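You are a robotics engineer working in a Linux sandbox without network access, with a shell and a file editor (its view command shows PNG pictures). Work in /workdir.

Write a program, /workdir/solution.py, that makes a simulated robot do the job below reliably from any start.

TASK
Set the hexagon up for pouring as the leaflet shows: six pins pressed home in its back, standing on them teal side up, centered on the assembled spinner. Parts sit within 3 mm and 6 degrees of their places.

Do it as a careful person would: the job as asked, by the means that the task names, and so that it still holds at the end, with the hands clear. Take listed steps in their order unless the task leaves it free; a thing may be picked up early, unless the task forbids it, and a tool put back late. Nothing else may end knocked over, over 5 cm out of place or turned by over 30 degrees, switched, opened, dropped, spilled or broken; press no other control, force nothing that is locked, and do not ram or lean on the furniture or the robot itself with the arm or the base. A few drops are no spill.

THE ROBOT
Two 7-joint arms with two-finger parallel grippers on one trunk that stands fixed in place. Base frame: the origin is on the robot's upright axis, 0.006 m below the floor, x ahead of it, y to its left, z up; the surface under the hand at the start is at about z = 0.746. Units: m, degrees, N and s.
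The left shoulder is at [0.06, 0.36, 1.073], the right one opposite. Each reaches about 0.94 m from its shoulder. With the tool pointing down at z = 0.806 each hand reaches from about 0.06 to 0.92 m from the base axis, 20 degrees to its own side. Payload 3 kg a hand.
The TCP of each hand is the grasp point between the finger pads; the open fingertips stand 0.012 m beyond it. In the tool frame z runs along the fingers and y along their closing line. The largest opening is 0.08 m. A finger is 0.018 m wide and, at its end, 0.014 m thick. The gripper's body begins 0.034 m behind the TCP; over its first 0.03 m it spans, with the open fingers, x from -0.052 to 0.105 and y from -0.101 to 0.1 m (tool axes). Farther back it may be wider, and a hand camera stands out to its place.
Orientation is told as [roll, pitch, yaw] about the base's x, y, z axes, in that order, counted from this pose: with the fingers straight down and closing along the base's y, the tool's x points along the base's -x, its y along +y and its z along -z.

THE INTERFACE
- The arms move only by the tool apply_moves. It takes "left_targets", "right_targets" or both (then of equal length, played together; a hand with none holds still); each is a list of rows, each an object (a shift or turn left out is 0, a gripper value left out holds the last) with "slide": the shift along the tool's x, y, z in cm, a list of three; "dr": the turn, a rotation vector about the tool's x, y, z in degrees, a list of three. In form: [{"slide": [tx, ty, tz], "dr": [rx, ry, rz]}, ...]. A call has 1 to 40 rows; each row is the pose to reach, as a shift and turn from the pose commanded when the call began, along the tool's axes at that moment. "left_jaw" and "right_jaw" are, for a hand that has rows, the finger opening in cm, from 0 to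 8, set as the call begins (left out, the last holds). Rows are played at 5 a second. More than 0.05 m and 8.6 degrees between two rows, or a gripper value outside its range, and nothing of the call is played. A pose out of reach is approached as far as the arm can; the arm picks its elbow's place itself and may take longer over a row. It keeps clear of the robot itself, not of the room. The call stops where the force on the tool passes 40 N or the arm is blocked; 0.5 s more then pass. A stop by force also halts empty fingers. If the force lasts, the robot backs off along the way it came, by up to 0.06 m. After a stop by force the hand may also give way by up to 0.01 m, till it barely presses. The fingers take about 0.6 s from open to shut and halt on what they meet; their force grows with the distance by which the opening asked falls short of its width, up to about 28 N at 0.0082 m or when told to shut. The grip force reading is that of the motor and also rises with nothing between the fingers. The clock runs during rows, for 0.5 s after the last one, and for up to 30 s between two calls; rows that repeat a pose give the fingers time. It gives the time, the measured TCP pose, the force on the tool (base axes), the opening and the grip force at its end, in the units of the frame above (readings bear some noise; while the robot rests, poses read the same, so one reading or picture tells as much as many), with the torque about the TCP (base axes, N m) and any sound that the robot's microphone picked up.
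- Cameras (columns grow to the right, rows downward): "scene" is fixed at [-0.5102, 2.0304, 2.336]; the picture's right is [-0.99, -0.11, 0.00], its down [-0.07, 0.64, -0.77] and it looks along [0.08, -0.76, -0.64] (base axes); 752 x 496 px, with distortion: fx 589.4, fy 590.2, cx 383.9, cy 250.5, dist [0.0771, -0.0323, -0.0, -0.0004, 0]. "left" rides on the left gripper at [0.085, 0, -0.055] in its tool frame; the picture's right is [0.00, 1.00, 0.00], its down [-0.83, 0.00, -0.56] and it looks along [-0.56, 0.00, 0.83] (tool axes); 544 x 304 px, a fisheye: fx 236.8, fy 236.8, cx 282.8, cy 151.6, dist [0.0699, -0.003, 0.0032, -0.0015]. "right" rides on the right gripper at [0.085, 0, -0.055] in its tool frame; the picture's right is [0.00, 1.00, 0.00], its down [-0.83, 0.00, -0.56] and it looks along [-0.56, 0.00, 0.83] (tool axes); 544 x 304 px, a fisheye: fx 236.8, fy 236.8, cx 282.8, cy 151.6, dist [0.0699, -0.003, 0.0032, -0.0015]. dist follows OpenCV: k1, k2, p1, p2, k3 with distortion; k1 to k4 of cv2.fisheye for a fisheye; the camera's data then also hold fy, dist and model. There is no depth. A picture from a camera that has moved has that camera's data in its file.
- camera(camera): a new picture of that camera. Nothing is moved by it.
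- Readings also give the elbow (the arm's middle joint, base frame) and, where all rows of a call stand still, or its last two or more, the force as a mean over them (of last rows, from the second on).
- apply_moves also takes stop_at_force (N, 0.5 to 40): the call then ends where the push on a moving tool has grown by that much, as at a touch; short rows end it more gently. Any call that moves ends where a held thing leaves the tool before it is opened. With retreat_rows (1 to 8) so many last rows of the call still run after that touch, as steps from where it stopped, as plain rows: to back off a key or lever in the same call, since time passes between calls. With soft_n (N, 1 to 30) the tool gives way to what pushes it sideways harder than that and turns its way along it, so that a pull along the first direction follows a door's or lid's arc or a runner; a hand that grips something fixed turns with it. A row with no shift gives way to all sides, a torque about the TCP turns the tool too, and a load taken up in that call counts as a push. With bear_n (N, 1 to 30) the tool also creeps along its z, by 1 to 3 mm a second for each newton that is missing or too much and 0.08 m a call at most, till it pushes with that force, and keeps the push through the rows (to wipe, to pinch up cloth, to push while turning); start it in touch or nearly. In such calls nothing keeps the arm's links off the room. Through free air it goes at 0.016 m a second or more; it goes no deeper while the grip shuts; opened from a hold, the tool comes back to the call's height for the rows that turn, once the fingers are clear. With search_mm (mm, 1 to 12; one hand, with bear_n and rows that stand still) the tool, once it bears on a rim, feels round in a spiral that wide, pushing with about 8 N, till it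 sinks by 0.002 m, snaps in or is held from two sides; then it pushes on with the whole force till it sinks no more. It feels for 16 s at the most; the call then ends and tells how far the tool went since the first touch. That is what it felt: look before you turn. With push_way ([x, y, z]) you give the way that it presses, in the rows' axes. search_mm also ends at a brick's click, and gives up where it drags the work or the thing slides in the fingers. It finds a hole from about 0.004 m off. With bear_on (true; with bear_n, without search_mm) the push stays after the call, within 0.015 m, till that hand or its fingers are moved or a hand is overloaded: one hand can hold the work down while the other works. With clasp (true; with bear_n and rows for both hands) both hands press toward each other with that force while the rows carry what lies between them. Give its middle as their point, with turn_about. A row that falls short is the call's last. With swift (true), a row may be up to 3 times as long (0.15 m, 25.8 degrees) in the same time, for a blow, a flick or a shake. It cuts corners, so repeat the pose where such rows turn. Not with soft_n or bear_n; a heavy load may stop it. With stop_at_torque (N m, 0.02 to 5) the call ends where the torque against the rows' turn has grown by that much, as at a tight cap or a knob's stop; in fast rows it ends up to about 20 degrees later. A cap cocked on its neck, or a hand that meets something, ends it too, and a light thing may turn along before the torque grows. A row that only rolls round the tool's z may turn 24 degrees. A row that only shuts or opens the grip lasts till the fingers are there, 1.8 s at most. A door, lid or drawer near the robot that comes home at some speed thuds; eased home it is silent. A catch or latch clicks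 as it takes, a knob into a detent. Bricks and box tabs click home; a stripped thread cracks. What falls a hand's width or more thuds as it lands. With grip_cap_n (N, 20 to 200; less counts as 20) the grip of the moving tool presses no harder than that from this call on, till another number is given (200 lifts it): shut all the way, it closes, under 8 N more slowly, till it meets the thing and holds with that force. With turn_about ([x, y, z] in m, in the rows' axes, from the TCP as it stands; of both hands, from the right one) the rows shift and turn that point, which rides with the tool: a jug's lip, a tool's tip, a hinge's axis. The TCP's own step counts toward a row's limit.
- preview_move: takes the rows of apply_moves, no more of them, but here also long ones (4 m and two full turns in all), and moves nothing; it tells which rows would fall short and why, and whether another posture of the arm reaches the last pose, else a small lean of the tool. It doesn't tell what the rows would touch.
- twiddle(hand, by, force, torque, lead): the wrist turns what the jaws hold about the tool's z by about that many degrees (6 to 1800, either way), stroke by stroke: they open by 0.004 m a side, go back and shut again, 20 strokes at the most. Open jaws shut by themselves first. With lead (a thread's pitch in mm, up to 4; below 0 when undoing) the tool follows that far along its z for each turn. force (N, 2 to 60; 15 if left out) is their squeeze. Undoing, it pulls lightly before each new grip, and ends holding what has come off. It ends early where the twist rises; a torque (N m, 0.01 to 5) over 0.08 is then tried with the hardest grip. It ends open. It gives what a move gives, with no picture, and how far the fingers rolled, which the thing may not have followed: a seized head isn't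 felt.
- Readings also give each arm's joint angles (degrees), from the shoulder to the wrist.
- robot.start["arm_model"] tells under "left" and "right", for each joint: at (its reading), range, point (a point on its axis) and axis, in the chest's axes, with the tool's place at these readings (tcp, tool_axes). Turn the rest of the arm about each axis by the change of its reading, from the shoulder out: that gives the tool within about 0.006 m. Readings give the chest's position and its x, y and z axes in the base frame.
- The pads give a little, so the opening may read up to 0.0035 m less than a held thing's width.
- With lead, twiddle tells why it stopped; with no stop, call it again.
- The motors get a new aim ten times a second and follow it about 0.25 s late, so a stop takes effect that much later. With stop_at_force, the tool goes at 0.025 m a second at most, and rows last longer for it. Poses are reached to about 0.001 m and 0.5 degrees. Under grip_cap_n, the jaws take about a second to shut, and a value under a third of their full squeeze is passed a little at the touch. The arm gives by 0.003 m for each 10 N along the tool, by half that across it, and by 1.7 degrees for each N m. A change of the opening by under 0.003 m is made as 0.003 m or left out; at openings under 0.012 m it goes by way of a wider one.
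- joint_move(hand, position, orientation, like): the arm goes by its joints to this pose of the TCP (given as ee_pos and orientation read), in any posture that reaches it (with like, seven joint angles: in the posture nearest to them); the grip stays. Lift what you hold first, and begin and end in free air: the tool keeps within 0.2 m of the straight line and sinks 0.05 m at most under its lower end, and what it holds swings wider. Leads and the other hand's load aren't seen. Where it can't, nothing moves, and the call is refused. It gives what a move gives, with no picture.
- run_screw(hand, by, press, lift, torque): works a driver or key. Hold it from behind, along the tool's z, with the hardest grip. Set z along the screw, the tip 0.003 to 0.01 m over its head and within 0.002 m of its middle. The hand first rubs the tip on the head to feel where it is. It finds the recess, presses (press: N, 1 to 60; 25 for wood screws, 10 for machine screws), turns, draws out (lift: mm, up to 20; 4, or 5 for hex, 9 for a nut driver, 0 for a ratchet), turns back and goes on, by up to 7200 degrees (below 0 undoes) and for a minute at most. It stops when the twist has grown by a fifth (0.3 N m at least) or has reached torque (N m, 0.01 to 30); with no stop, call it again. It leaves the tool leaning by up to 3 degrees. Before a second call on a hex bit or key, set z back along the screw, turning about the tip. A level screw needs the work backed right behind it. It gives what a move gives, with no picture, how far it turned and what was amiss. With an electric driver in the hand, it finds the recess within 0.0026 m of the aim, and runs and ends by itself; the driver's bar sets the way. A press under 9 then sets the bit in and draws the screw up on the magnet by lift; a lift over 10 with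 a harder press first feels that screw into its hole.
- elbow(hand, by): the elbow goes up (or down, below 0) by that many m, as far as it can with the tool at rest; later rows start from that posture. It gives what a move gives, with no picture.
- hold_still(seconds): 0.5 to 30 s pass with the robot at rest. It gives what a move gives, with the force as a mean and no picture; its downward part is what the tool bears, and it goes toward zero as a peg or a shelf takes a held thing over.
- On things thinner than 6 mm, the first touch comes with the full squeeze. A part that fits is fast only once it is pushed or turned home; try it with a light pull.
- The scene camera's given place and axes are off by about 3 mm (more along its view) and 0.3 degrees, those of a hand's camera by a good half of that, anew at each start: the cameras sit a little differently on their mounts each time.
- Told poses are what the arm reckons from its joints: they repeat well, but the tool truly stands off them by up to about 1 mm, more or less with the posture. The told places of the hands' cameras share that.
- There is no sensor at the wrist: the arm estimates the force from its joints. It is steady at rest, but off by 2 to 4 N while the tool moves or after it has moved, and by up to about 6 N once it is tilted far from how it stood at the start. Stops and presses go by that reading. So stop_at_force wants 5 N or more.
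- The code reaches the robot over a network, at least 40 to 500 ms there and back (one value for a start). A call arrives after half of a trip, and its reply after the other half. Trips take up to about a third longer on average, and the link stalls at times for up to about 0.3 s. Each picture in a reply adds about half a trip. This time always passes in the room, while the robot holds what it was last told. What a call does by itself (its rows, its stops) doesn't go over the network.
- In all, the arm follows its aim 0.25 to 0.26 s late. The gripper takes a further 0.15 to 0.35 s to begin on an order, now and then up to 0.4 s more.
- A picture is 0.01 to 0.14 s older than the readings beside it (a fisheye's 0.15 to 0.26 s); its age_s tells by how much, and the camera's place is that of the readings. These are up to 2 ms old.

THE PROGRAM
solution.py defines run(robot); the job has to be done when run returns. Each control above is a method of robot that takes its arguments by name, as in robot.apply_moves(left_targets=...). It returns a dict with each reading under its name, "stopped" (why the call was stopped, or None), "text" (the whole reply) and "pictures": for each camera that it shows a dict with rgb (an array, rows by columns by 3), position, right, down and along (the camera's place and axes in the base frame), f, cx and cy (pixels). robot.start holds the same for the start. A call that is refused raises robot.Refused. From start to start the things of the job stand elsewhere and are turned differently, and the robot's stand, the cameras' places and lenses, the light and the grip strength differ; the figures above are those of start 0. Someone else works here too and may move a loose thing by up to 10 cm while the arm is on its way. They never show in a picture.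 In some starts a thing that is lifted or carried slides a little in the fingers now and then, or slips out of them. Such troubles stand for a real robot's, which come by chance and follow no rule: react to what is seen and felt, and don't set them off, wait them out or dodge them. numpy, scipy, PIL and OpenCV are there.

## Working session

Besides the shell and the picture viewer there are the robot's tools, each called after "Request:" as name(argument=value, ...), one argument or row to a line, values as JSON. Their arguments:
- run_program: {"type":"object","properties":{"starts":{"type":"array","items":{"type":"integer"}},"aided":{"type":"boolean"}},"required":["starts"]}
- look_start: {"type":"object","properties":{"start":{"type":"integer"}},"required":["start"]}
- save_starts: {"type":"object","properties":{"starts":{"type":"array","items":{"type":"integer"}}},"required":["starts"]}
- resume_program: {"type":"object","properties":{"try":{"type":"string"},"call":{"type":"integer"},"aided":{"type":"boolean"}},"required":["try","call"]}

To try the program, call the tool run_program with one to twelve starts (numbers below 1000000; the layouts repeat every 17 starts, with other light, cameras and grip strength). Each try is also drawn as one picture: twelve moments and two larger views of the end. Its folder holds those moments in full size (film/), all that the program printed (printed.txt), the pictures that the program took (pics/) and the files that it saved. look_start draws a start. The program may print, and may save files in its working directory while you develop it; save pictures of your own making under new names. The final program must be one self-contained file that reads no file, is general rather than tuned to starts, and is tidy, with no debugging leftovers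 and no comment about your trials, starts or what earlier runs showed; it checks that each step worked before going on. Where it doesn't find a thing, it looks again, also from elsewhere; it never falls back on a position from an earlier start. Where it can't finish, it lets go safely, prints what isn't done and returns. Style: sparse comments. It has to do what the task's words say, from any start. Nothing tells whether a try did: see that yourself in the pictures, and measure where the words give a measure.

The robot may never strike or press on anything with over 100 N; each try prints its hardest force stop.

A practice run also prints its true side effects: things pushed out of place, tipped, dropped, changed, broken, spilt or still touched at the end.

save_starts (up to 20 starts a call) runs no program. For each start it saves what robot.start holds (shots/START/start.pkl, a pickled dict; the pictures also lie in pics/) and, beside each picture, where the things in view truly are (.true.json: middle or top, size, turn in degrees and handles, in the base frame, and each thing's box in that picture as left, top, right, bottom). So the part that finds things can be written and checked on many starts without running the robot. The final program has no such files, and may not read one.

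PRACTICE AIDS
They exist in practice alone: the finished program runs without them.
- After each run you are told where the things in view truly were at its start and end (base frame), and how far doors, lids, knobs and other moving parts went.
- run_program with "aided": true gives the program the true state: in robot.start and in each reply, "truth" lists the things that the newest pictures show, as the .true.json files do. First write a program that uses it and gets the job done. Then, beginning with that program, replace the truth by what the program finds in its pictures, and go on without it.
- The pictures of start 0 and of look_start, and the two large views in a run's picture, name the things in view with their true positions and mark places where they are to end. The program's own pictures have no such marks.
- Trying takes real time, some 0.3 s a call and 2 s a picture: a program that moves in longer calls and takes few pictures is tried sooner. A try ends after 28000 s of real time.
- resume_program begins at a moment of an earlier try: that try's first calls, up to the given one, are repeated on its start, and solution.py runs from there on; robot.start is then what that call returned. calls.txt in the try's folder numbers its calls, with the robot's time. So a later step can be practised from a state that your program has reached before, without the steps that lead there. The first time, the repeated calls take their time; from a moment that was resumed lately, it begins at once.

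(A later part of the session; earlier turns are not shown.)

```bash
cd /workdir && ls -la . dev src runs runs/008_start0 && cat src/a_geom.py && cat dev/mot.py
```

```text
.:
total 6508
drwxr-xr-x  8 agent agent    4096 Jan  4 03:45 .
drwxr-xr-x 22 root  root     4096 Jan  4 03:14 ..
drwxr-xr-x  2 agent agent    4096 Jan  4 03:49 dev
-rw-r--r--  1 agent agent 3240854 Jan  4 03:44 m.png
-rw-r--r--  1 agent agent 3371349 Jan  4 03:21 m2.png
drwxr-xr-x  2 agent agent    4096 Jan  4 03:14 pics
drwxr-xr-x 13 agent agent    4096 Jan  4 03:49 runs
drwxr-xr-x 19 agent agent    4096 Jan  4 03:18 shots
-rw-r--r--  1 agent agent    5519 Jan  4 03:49 solution.py
drwxr-xr-x  2 agent agent    4096 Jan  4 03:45 src
drwxr-xr-x  3 agent agent    4096 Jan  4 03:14 start0
-rw-r--r--  1 agent agent     693 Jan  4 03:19 truth.py

dev:
total 48
drwxr-xr-x 2 agent agent 4096 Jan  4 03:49 .
drwxr-xr-x 8 agent agent 4096 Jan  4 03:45 ..
-rw-r--r-- 1 agent agent 3666 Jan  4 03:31 base.py
-rw-r--r-- 1 agent agent 1006 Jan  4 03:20 ex1.py
-rw-r--r-- 1 agent agent 1350 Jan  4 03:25 ex2.py
-rw-r--r-- 1 agent agent 2512 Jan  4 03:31 ex3.py
-rw-r--r-- 1 agent agent 1662 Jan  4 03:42 ex4.py
-rw-r--r-- 1 agent agent 1637 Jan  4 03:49 ex5.py
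-rw-r--r-- 1 agent agent  464 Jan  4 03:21 mont.py
-rw-r--r-- 1 agent agent 3882 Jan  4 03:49 mot.py
-rw-r--r-- 1 agent agent 1999 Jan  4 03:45 t_cal.py
-rw-r--r-- 1 agent agent 1429 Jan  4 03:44 tools.py

runs:
total 52
drwxr-xr-x 13 agent agent 4096 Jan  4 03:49 .
drwxr-xr-x  8 agent agent 4096 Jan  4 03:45 ..
drwxr-xr-x  3 agent agent 4096 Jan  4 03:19 002_start1
drwxr-xr-x  4 agent agent 4096 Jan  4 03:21 003_start0
drwxr-xr-x  4 agent agent 4096 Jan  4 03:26 004_start0
drwxr-xr-x  4 agent agent 4096 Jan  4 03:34 005_start0
drwxr-xr-x  4 agent agent 4096 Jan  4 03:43 006_start0
drwxr-xr-x  4 agent agent 4096 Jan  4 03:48 007_start0
drwxr-xr-x  4 agent agent 4096 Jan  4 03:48 007_start1
drwxr-xr-x  4 agent agent 4096 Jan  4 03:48 007_start7
drwxr-xr-x  4 agent agent 4096 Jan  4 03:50 008_start0
drwxr-xr-x  4 agent agent 4096 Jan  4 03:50 008_start1
drwxr-xr-x  4 agent agent 4096 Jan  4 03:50 008_start7

runs/008_start0:
total 15076
drwxr-xr-x  4 agent agent    4096 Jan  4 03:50 .
drwxr-xr-x 13 agent agent    4096 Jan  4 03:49 ..
-rw-r--r--  1 agent agent    1184 Jan  1  1970 calls.txt
drwxr-xr-x  2 agent agent    4096 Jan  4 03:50 film
-rw-r--r--  1 agent agent 1406492 Jan  1  1970 film.png
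drwxr-xr-x  2 agent agent    4096 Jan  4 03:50 pics
-rw-r--r--  1 agent agent    6724 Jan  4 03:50 printed.txt
-rw-r--r--  1 agent agent  498584 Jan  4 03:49 shot001.pkl
-rw-r--r--  1 agent agent  498585 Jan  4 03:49 shot002.pkl
-rw-r--r--  1 agent agent  498877 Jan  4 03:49 shot003.pkl
-rw-r--r--  1 agent agent  499003 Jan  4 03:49 shot004.pkl
-rw-r--r--  1 agent agent  499003 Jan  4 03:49 shot005.pkl
-rw-r--r--  1 agent agent  499003 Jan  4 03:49 shot006.pkl
-rw-r--r--  1 agent agent  499003 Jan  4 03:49 shot007.pkl
-rw-r--r--  1 agent agent  499003 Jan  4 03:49 shot008.pkl
-rw-r--r--  1 agent agent  499003 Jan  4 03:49 shot009.pkl
-rw-r--r--  1 agent agent  499003 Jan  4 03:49 shot010.pkl
-rw-r--r--  1 agent agent  499003 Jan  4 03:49 shot011.pkl
-rw-r--r--  1 agent agent  498876 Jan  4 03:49 shot012.pkl
-rw-r--r--  1 agent agent  498874 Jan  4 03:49 shot013.pkl
-rw-r--r--  1 agent agent  498874 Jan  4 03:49 shot014.pkl
-rw-r--r--  1 agent agent  499003 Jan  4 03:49 shot015.pkl
-rw-r--r--  1 agent agent  498874 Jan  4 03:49 shot016.pkl
-rw-r--r--  1 agent agent  498874 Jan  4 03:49 shot017.pkl
-rw-r--r--  1 agent agent  499003 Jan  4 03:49 shot018.pkl
-rw-r--r--  1 agent agent  498874 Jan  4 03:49 shot019.pkl
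-rw-r--r--  1 agent agent  498874 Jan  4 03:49 shot020.pkl
-rw-r--r--  1 agent agent  499252 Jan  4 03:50 shot021.pkl
-rw-r--r--  1 agent agent  499252 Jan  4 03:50 shot022.pkl
-rw-r--r--  1 agent agent  499253 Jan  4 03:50 shot023.pkl
-rw-r--r--  1 agent agent  499253 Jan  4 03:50 shot024.pkl
-rw-r--r--  1 agent agent  499253 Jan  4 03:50 shot025.pkl
-rw-r--r--  1 agent agent  499253 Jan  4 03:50 shot026.pkl
-rw-r--r--  1 agent agent  499253 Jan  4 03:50 shot027.pkl
-rw-r--r--  1 agent agent  499120 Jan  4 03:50 shot028.pkl
-rw-r--r--  1 agent agent    5519 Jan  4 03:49 solution.py

src:
total 16
drwxr-xr-x 2 agent agent 4096 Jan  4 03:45 .
drwxr-xr-x 8 agent agent 4096 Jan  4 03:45 ..
-rw-r--r-- 1 agent agent 6568 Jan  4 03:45 a_geom.py
"""Pins into the hexagon's back, spinner put together, hexagon turned over and centred on it."""
import cv2
import numpy as np
from scipy.optimize import least_squares
from scipy.spatial.transform import Rotation

MM = 0.001
UP = np.array([0.0, 0.0, 1.0])
DOWNWARD = np.diag([-1.0, 1.0, -1.0])
HANDS = ("left", "right")


class Trouble(Exception):
    """A step did not work."""


# ---------------------------------------------------------------- geometry

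def vec(*v):
    return np.array(v, float)


def norm(v):
    return float(np.linalg.norm(v))


def unit(v):
    v = np.asarray(v, float)
    return v / (np.linalg.norm(v, axis=-1, keepdims=True) + 1e-12)


def heading(deg):
    a = np.radians(deg)
    return np.stack([np.cos(a), np.sin(a), 0 * a], -1)


def bearing(v):
    return float(np.degrees(np.arctan2(v[1], v[0])))


def wrap(deg, period=360.0):
    return (deg + period / 2) % period - period / 2


def at_height(p, z):
    return vec(p[0], p[1], z)


def apart(p, q):
    return norm(np.asarray(p)[:2] - np.asarray(q)[:2])


def turn(axis, deg):
    return Rotation.from_rotvec(unit(axis) * np.radians(deg)).as_matrix()


def rpy(roll, pitch, yaw):
    return Rotation.from_euler("xyz", [roll, pitch, yaw], degrees=True).as_matrix() @ DOWNWARD


def down(yaw):
    return rpy(0, 0, yaw)


def axes(z, x):
    z = unit(z)
    x = unit(x - z * (z @ x))
    return np.column_stack([x, np.cross(z, x), z])


def angle_between(A, B):
    return float(np.degrees(Rotation.from_matrix(A.T @ B).magnitude()))


def tilt_of(n):
    return float(np.degrees(np.arccos(np.clip(abs(unit(n)[2]), 0, 1))))


# ---------------------------------------------------------------- cameras

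class View:
    """A fisheye picture with its place; the columns of R are right, down and along."""

    def __init__(self, picture, p, R):
        self.picture = picture
        self.rgb = picture["rgb"].astype(np.float32)
        self.f = vec(picture["f"], picture["fy"])
        self.c = vec(picture["cx"], picture["cy"])
        self.k = np.asarray(picture["dist"], float)
        self.p, self.R = p, R
        self.blind = np.zeros(self.rgb.shape[:2], bool)

    def _stretch(self, t):
        t2 = t * t
        return 1 + t2 * (self.k[0] + t2 * (self.k[1] + t2 * (self.k[2] + t2 * self.k[3])))

    def project(self, P):
        q = (np.asarray(P) - self.p) @ self.R
        r = np.hypot(q[..., 0], q[..., 1]) + 1e-12
        t = np.minimum(np.arctan2(r, q[..., 2]), 1.45)
        return self.c + self.f * q[..., :2] * (t * self._stretch(t) / r)[..., None]

    def rays(self, uv):
        q = (np.asarray(uv, float) - self.c) / self.f
        r = np.linalg.norm(q, axis=-1) + 1e-12
        t = r.copy()
        for _ in range(8):
            t = r / self._stretch(t)
        return np.concatenate([q * (np.sin(t) / r)[..., None], np.cos(t)[..., None]], -1) @ self.R.T

    def on_plane(self, uv, z):
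        d = self.rays(uv)
        return self.p + d * ((z - self.p[2]) / np.minimum(d[..., 2], -1e-3))[..., None]

    def sees(self, uv, margin=2):
        h, w = self.blind.shape
        u, v = uv[..., 0], uv[..., 1]
        inside = (u > margin) & (u < w - 1 - margin) & (v > margin) & (v < h - 1 - margin)
        inside &= np.linalg.norm((uv - self.c) / self.f, axis=-1) < 1.12
        return inside & ~self.blind[np.clip(v, 0, h - 1).astype(int), np.clip(u, 0, w - 1).astype(int)]


def sample(image, uv):
    uv = uv.astype(np.float32)
    return cv2.remap(image, uv[..., 0], uv[..., 1], cv2.INTER_LINEAR, borderMode=cv2.BORDER_REPLICATE)


def brightness(view):
    return view.rgb.mean(2)


def segment(a, b, n):
    """Points on an edge, and points a little farther along it."""
    a, b = np.asarray(a, float), np.asarray(b, float)
    P = a + np.outer((np.arange(n) + 0.5) / n, b - a)
    return P, P + unit(b - a) * 0.1 * MM


def joined(parts):
    return np.concatenate([p for p, _ in parts]), np.concatenate([q for _, q in parts])


def find_edges(view, image, uv, ahead, reach):
    """Offsets across a drawn outline to the nearest strong edge.

    In a grey image the edge must be brighter on the outline's left; a colour image takes any edge.
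    """
    t = unit(ahead - uv)
    n = np.stack([t[:, 1], -t[:, 0]], 1)
    s = np.arange(-reach - 2, reach + 2.01, 0.5)
    line = uv[:, None] + s[None, :, None] * n[:, None]
    profile = sum(sample(image, line + k * t[:, None]) for k in (-1, 0, 1)) / 3
    g = profile[:, 3:] + profile[:, 2:-1] - profile[:, 1:-2] - profile[:, :-3]
    g = np.linalg.norm(g, axis=2) if g.ndim == 3 else g
    s = (s[3:] + s[:-3]) / 2
    i = np.argmax((g * np.exp(-0.5 * (s / (1.2 * reach)) ** 2))[:, 2:-2], 1) + 2
    rows = np.arange(len(i))
    i = np.clip(i + (g[rows, i + 1] > g[rows, i]) - (g[rows, i - 1] > g[rows, i]), 1, len(s) - 2)
    a, b, c = g[rows, i - 1], g[rows, i], g[rows, i + 1]
    offset = s[i] + 0.5 * np.clip(0.5 * (a - c) / np.minimum(a - 2 * b + c, -1e-6), -1, 1)
    seen = view.sees(uv + reach * n) & view.sees(uv - reach * n)
    return uv + offset[:, None] * n, n, np.where(seen, b, np.nan)


def fit_edges(views, outline, x0, sigma, reaches, image=brightness, weak=5.0):
    """Fits outline(view, x), given in pixels, to the pictures' edges.

    Returns x and the share of the visible outline that lies on an edge.
    """
    x0, sigma = np.asarray(x0, float), np.asarray(sigma, float)
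    images = [image(v) for v in views]
    y = np.zeros(len(x0))
    share = 0.0
    for reach in reaches:
        found = [find_edges(v, im, *outline(v, x0 + y * sigma), reach) for v, im in zip(views, images)]
        strength = np.concatenate([s for _, _, s in found])
        visible = ~np.isnan(strength)
        good = np.nan_to_num(strength) > weak
        if good.sum() < 8:
            return x0, 0.0

        def misses(y):
            return np.concatenate([((outline(v, x0 + y * sigma)[0] - e) * n).sum(1)
                                   for v, (e, n, _) in zip(views, found)])[good]

        for scale in (0.5 * reach, 0.25 * reach, 0.15 * reach):
            r = misses(y)
            J = np.column_stack([(misses(y + 1e-3 * d) - r) / 1e-3 for d in np.eye(len(y))])
            w = 1 / (1 + (r / max(scale, 0.4)) ** 2)
            y = y - np.linalg.solve(J.T @ (J * w[:, None]) + np.eye(len(y)), J.T @ (w * r) + y)
        share = float((np.abs(misses(y)) < 0.9).sum() / visible.sum())
    return x0 + y * sigma, share


def drawn(model):
    """Turns a model of edges in space into an outline in a picture."""
    return lambda view, x: tuple(view.project(P) for P in model(view, x))
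import numpy as np, cv2, pickle
from scipy.spatial.transform import Rotation as Rot
R0 = np.diag([-1.0, 1.0, -1.0])
CAM_P = np.array([0.085, 0, -0.055])
def rpy(r,p,y): return Rot.from_euler('xyz',[r,p,y],degrees=True).as_matrix()@R0
def to_rpy(R): return Rot.from_matrix(R@R0.T).as_euler('xyz',degrees=True)
def unit(v): v=np.array(v,float); return v/np.linalg.norm(v)
def frame(z,x):
    z=unit(z); x=np.array(x,float); x=unit(x-z*(x@z)); return np.column_stack([x,np.cross(z,x),z])
def rot(axis,deg): return Rot.from_rotvec(unit(axis)*deg,degrees=True).as_matrix()
class Bot:
    def __init__(s,robot):
        s.r=robot; s.shots=[]; s.last=robot.start; s.truth=robot.start.get('truth',[])
        s.cmd={h:s.pose(h) for h in ('left','right')}
    def pose(s,h):
        return np.array(s.last[h+'_ee_pos'],float), rpy(*s.last[h+'_orientation'])
    def log(s,h,tag):
        r=s.last; p,R=s.pose(h); c,C=s.cmd[h]
        extra=[l[:150] for l in r['text'].split('\n') if not l.startswith(('left','right','time','chest'))]
        print(tag,h[0],r[h+'_ee_pos'],r[h+'_orientation'],'e',np.round((p-c)*1000,1),round(np.degrees(Rot.from_matrix(C.T@R).magnitude()),1),'F',r[h+'_wrist_force'],'op',r[h+'_opening'],'q',[int(v) for v in r[h+'_joint angles']],r['time'],extra or '')
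    def rows(s,h,poses):
        c,C=s.cmd[h]
        return [{'slide':[float(v) for v in C.T@(p-c)*100],'dr':[float(v) for v in Rot.from_matrix(C.T@R).as_rotvec(degrees=True)]} for p,R in poses]
    def play(s,paths,jaws={},**kw):
        a={h+'_targets':s.rows(h,P) for h,P in paths.items()}
        a.update({h+'_jaw':100*j for h,j in jaws.items() if j is not None})
        s.last=s.r.apply_moves(**a,**kw)
        for h,P in paths.items():
            p,R=s.pose(h)
            if s.last['stopped'] or 'bear_n' in kw:
                c=s.cmd[h][0]; d=P[-1][0]-c
                if np.linalg.norm(d)>1e-6 and 'stop_at_force' in kw: s.cmd[h]=(c+unit(d)*((p-c)@unit(d)),P[-1][1])
                else: s.cmd[h]=(p,R)
            else: s.cmd[h]=P[-1]
            s.log(h,'mv')
        return s.last
    def line(s,h,p,R,step=0.04,ang=8,n=None):
        c,C=s.cmd[h]; p=c if p is None else np.array(p,float); R=C if R is None else R
        rv=Rot.from_matrix(C.T@R).as_rotvec()
        n=n or int(max(1,np.ceil(np.linalg.norm(p-c)/step),np.ceil(np.degrees(np.linalg.norm(rv))/ang)))
        return [(c+(p-c)*k/n,C@Rot.from_rotvec(rv*k/n).as_matrix()) for k in range(1,n+1)]
    def move(s,h,p=None,R=None,step=0.04,ang=8,jaw=None,hold=1,**kw):
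        P=s.line(h,p,R,step,ang); P+=[P[-1]]*hold
        while P:
            s.play({h:P[:40]},{h:jaw},**kw); P=P[40:]
            if s.last['stopped']: break
        return s.last
    def rel(s,h,d,**kw): return s.move(h,s.cmd[h][0]+np.array(d,float),**kw)
    def grip(s,h,j,hold=4,**kw): return s.move(h,jaw=j,hold=hold,**kw)
    def jm(s,h,p,R,**kw):
        try: s.last=s.r.joint_move(hand=h,position=[float(v) for v in p],orientation=[float(v) for v in to_rpy(R)],**kw)
        except s.r.Refused as e:
            print('REFUSED',e); return False
        s.cmd[h]=(np.array(p,float),R); s.log(h,'jm'); return True
    def look(s,c,tag=''):
        r=s.r.camera(camera=c); s.truth=r.get('truth',[])
        if c!='scene':
            s.shots.append(dict(hand=c,pic=r['pictures'][c],p=s.pose(c)[0],R=s.pose(c)[1],op=s.last[c+'_opening'],truth=s.truth,tag=tag,r={k:v for k,v in r.items() if k not in('pictures','truth')}))
            pickle.dump(s.shots[-1],open(f'shot{len(s.shots):03d}.pkl','wb'))
        return r['pictures'][c]
    def tr(s,name,near=None):
        L=[t for t in s.truth if t['name'].endswith(name) and 'centre' in t]
        if near is not None: L.sort(key=lambda t:np.linalg.norm(np.array(t['centre'])-near))
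        if L: print('   TRUTH',name,L[0]['centre'],L[0].get('yaw'),L[0].get('tilt'),L[0].get('foot_top_z')); return L[0]
```

```bash
cd /workdir && cat dev/t_cal.py dev/tools.py dev/ex5.py; find / -name 'shot0*.pkl' 2>/dev/null | head; nproc; free -g
```

```text
import sys,pickle; sys.path.insert(0,'/workdir/src'); sys.path.insert(0,'/workdir/dev')
from a_geom import *
def start(s): return pickle.load(open(f'/workdir/shots/{s}/start.pkl','rb'))
a=np.arctan2(0.5628,0.8266)
MP=vec(0.085,0,-0.055); MR=np.column_stack([[0,1,0],[-np.cos(a),0,-np.sin(a)],[-np.sin(a),0,np.cos(a)]])
def pads(w,m):
    X=8.75*MM; yo,zb,yi,zt=m; P=[]
    for s in (1,-1):
        E=[((X,w+yo,-0.001),(X,w+yo,0.010),8),((X,w+0.007,zt),(X,w+0.002,zt),5),
           ((-X,w+0.0015,zb),(-X,w+0.0065,zb),5),((-X,w+yi,0.001),(-X,w+yi,-0.002),3)]
        for p,q,n in E:
            p,q=vec(*p)*[1,s,1],vec(*q)*[1,s,1]
            P.append(segment(p,q,n) if s<0 else segment(q,p,n))
    return joined(P)
def cal(pic,w,m,sg=[3*MM]*3+[0.002]*2+[0.004]):
    v=View(pic,MP,MR); P,Q=pads(w,m)
    def outline(v,x):
        v.p=MP+x[:3]; v.R=MR@Rotation.from_rotvec(x[3:]).as_matrix()
        return v.project(P),v.project(Q)
    img=lambda v:60*np.log(brightness(v)+15)
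    im=img(v); best=None
    for dx in np.arange(-6,6.1,1.5):
      for dy in np.arange(-6,6.1,1):
        for dz in np.arange(-6,6.1,1):
            x=vec(dx,dy,dz,0,0,0)*MM; uv,ah=outline(v,x); t=unit(ah-uv); n=np.stack([t[:,1],-t[:,0]],1)
            s=sample(im,np.stack([uv+2*n,uv-2*n])); sc=np.minimum(s[0]-s[1],45).sum()
            if best is None or sc>best[0]: best=(sc,x)
    x,sh=fit_edges([v],outline,best[1],sg,[3,2,2],img)
    uv,ah=outline(v,x); e,n,st=find_edges(v,im,uv,ah,2)
    r=((e-uv)*n).sum(1)
    return x,sh,r
if __name__=='__main__':
    m=[8.6*MM,-2.9*MM,0,12*MM]
    X=[];RR=[]
    for s in range(17):
        S=start(s)
        for h in HANDS:
            x,sh,r=cal(S['pictures'][h],S[h+'_opening']/2,m); X.append(x); RR.append(r)
            print(s,h[0],np.round(x[:3]*1000,1),np.round(np.degrees(x[3:]),2),round(sh,2),round(r.std(),2))
    X=np.array(X); print(np.round(X[0::2].mean(0)*1000,2),np.round(X[1::2].mean(0)*1000,2),np.round(X.std(0)*1000,2)); print(np.round(np.mean(RR,0),2))
import json,numpy as np,cv2,sys
sys.path.insert(0,'/workdir/dev')
from base import *
def load(f):
    f=f[:-4] if f.endswith('.png') else f
    d=json.load(open(f+'.json')); d={k:(np.array(v) if isinstance(v,list) else v) for k,v in d.items()}
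    d['rgb']=cv2.imread(f+'.png')[:,:,::-1].copy(); return d
def ortho(pic,c,u,v,w,h,res,grid=None,proj=project):
    # plane through c, u to the right, v downward
    a=(np.arange(int(w/res))+.5)*res-w/2; bb=(np.arange(int(h/res))+.5)*res-h/2
    A,B=np.meshgrid(a,bb); P=np.array(c)+A[...,None]*np.array(u)+B[...,None]*np.array(v)
    uv=proj(pic,P.reshape(-1,3)).reshape(*A.shape,2).astype(np.float32)
    im=cv2.remap(pic['rgb'],uv[...,0],uv[...,1],cv2.INTER_CUBIC)
    if grid:
        o=im.copy()
        for k in range(-50,51):
            x=int((k*grid+w/2)/res); y=int((k*grid+h/2)/res); col=(255,255,0) if k==0 else ((0,255,0) if k%5==0 else (0,200,255))
            cv2.line(o,(x,0),(x,9999),col,1); cv2.line(o,(0,y),(9999,y),col,1)
        im=cv2.addWeighted(im,.7,o,.3,0)
    return im
def save(f,im): cv2.imwrite(f,np.ascontiguousarray(im[:,:,::-1]))
import pickle
def toolcam(pic):
    c=dict(pic); c['position']=CAM_P.copy(); a=np.arctan2(0.5628,0.8266)
    c['right']=np.array([0,1.,0]); c['down']=np.array([-np.cos(a),0,-np.sin(a)]); c['along']=np.array([-np.sin(a),0,np.cos(a)]); return c
def start(s): return pickle.load(open(f'/workdir/shots/{s}/start.pkl','rb'))
def run(robot):
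    b=Bot(robot); D=rpy(0,0,0)
    b.look('left','start'); b.look('right','start')
    b.move('left',[0.45,0.5,1.05],D)
    b.move('right',[0.55,-0.2,1.05],D); b.look('right','survey'); c=np.array(b.tr('panel')['centre'])
    for yaw,pit,d,h in [(0,0,0.03,0.1),(0,25,-0.02,0.16),(-70,0,0.02,0.12),(70,0,0.02,0.12),(130,10,0.0,0.14),(180,0,0.03,0.1),(180,20,-0.02,0.18),(90,-10,0.06,0.1)]:
        R=rpy(0,pit,yaw); x=rpy(0,0,yaw)[:,0]
        b.move('right',c+x*d+[0,0,h],R,hold=2); b.look('right','hex')
    b.move('right',[0.45,-0.3,1.0],D)
    b.move('right',[0.4,-0.55,1.05],D)
    b.move('left',[0.55,0.35,1.05],D); b.look('left','survey'); c=np.array(b.tr('platter')['centre'])
    for yaw,pit,d,h in [(0,0,0.03,0.12),(0,25,-0.02,0.18),(70,0,0.02,0.14),(-70,0,0.02,0.14),(-130,10,0.0,0.14),(-180,0,0.02,0.13),(-180,20,-0.02,0.18),(-90,-10,0.05,0.12)]:
        R=rpy(0,pit,yaw); x=rpy(0,0,yaw)[:,0]
        b.move('left',c+x*d+[0,0,h],R,hold=2); b.look('left','plat')
    t=b.tr('platter'); c=np.array(t['centre']); r=t['size'][0]/2-0.002; top=t['foot_top_z'][1]
    R=rpy(0,0,90-90); g=c+[0,r,0]
    b.move('left',[g[0],g[1],top+0.05],R,jaw=0.02)
    b.move('left',[g[0],g[1],top-0.0075+0.012],R,step=0.01); b.look('left','rim'); b.tr('platter')
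    b.grip('left',0); b.look('left','rim'); b.tr('platter')
    b.rel('left',[0,0,0.04],step=0.01)
    for k in range(5):
        b.look('left','held'); b.tr('platter'); b.last=robot.hold_still(seconds=6); b.log('left','still')
    b.rel('left',[0,0,-0.04],step=0.01); b.grip('left',0.02); b.rel('left',[0,0,0.05]); b.look('left'); b.tr('platter')
    print('\n'*1500)
/workdir/runs/008_start7/shot018.pkl
/workdir/runs/008_start7/shot021.pkl
/workdir/runs/008_start7/shot025.pkl
/workdir/runs/008_start7/shot014.pkl
/workdir/runs/008_start7/shot012.pkl
/workdir/runs/008_start7/shot015.pkl
/workdir/runs/008_start7/shot016.pkl
/workdir/runs/008_start7/shot003.pkl
/workdir/runs/008_start7/shot023.pkl
/workdir/runs/008_start7/shot013.pkl
2
               total        used        free      shared  buff/cache   available
Mem:               3           0           3           0           0           3
Swap:              0           0           0
```

View /workdir/start0/pics/000_scene.png

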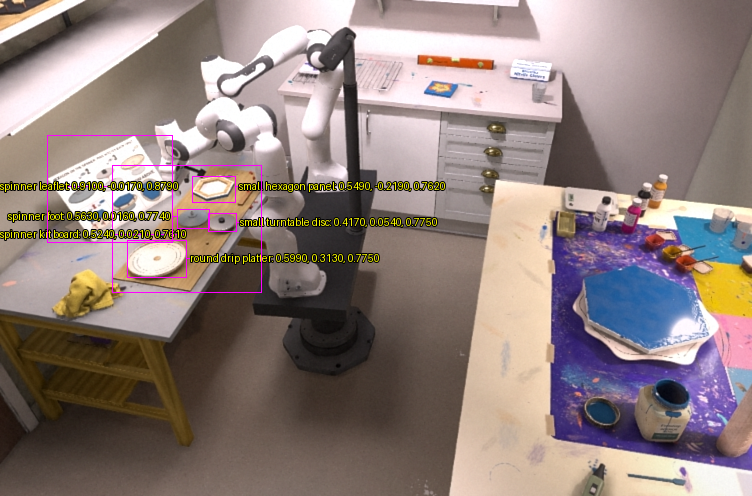

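```bash
cd /workdir && cat dev/mont.py; ls runs/008_start0/pics | head -80; python3 dev/mont.py m.png 3 1 $(ls runs/008_start0/pics/*.png | sed -n 4,21p); cat shots/0/pics/000_scene.true.json | head -120
```

```text
import sys
from PIL import Image
# usage: mont.py out cols scale files...
out,cols,sc=sys.argv[1],int(sys.argv[2]),float(sys.argv[3]); fs=sys.argv[4:]
ims=[Image.open(f).convert('RGB') for f in fs]
ims=[i.resize((int(i.width*sc),int(i.height*sc)),Image.BICUBIC) for i in ims]
w=max(i.width for i in ims);h=max(i.height for i in ims)
m=Image.new('RGB',(w*cols,h*((len(ims)+cols-1)//cols)))
for k,i in enumerate(ims): m.paste(i,(w*(k%cols),h*(k//cols)))
m.save(out)
000_left.json
000_left.png
000_right.json
000_right.png
000_scene.json
000_scene.png
001_left.json
001_left.png
002_right.json
002_right.png
005_right.json
005_right.png
008_right.json
008_right.png
010_right.json
010_right.png
013_right.json
013_right.png
015_right.json
015_right.png
018_right.json
018_right.png
020_right.json
020_right.png
022_right.json
022_right.png
025_right.json
025_right.png
030_left.json
030_left.png
032_left.json
032_left.png
035_left.json
035_left.png
037_left.json
037_left.png
040_left.json
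040_left.png
042_left.json
042_left.png
045_left.json
045_left.png
047_left.json
047_left.png
050_left.json
050_left.png
054_left.json
054_left.png
056_left.json
056_left.png
058_left.json
058_left.png
061_left.json
061_left.png
064_left.json
064_left.png
067_left.json
067_left.png
070_left.json
070_left.png
076_left.json
076_left.png
{"time_s": 0.0, "things": [{"name": "spinner foot", "centre": [0.563, 0.016, 0.774], "size": [0.135, 0.135, 0.041], "yaw": -97.0, "tilt": 0, "foot_top_z": [0.754, 0.795], "box": [177, 209, 209, 228]}, {"name": "small turntable disc", "centre": [0.417, 0.054, 0.775], "size": [0.116, 0.116, 0.042], "yaw": 82.0, "tilt": 0, "foot_top_z": [0.754, 0.796], "box": [208, 213, 236, 231]}, {"name": "round drip platter", "centre": [0.599, 0.313, 0.775], "size": [0.222, 0.222, 0.012], "yaw": -97.0, "tilt": 0, "foot_top_z": [0.77, 0.781], "box": [127, 240, 186, 277]}, {"name": "small hexagon panel", "centre": [0.549, -0.219, 0.762], "size": [0.196, 0.17, 0.016], "yaw": -150.0, "tilt": 0, "foot_top_z": [0.754, 0.771], "box": [192, 176, 235, 202]}, {"name": "jumbo pin", "centre": [0.337, -0.095, 0.753], "size": [0.014, 0.014, 0.024], "yaw": 180.0, "tilt": 92, "foot_top_z": [0.745, 0.761]}, {"name": "jumbo pin", "centre": [0.328, -0.141, 0.753], "size": [0.014, 0.014, 0.024], "yaw": -95.0, "tilt": 92, "foot_top_z": [0.745, 0.761]}, {"name": "jumbo pin", "centre": [0.376, -0.2, 0.769], "size": [0.014, 0.014, 0.024], "yaw": 83.0, "tilt": 0, "foot_top_z": [0.757, 0.781]}, {"name": "jumbo pin", "centre": [0.341, -0.234, 0.761], "size": [0.014, 0.014, 0.024], "yaw": 128.0, "tilt": 92, "foot_top_z": [0.753, 0.769]}, {"name": "jumbo pin", "centre": [0.383, -0.323, 0.761], "size": [0.014, 0.014, 0.024], "yaw": -145.0, "tilt": 92, "foot_top_z": [0.753, 0.769]}, {"name":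 "jumbo pin", "centre": [0.414, -0.373, 0.761], "size": [0.014, 0.014, 0.024], "yaw": -145.0, "tilt": 92, "foot_top_z": [0.753, 0.769]}, {"name": "spinner kit board", "centre": [0.524, 0.021, 0.761], "size": [0.85, 0.328, 0.029], "yaw": -97.0, "tilt": 0, "foot_top_z": [0.746, 0.775], "box": [112, 165, 261, 292]}, {"name": "spinner leaflet", "centre": [0.91, -0.017, 0.879], "size": [0.42, 0.193, 0.265], "yaw": -117.0, "tilt": 0, "foot_top_z": [0.746, 1.012], "box": [47, 135, 172, 242]}]}
```

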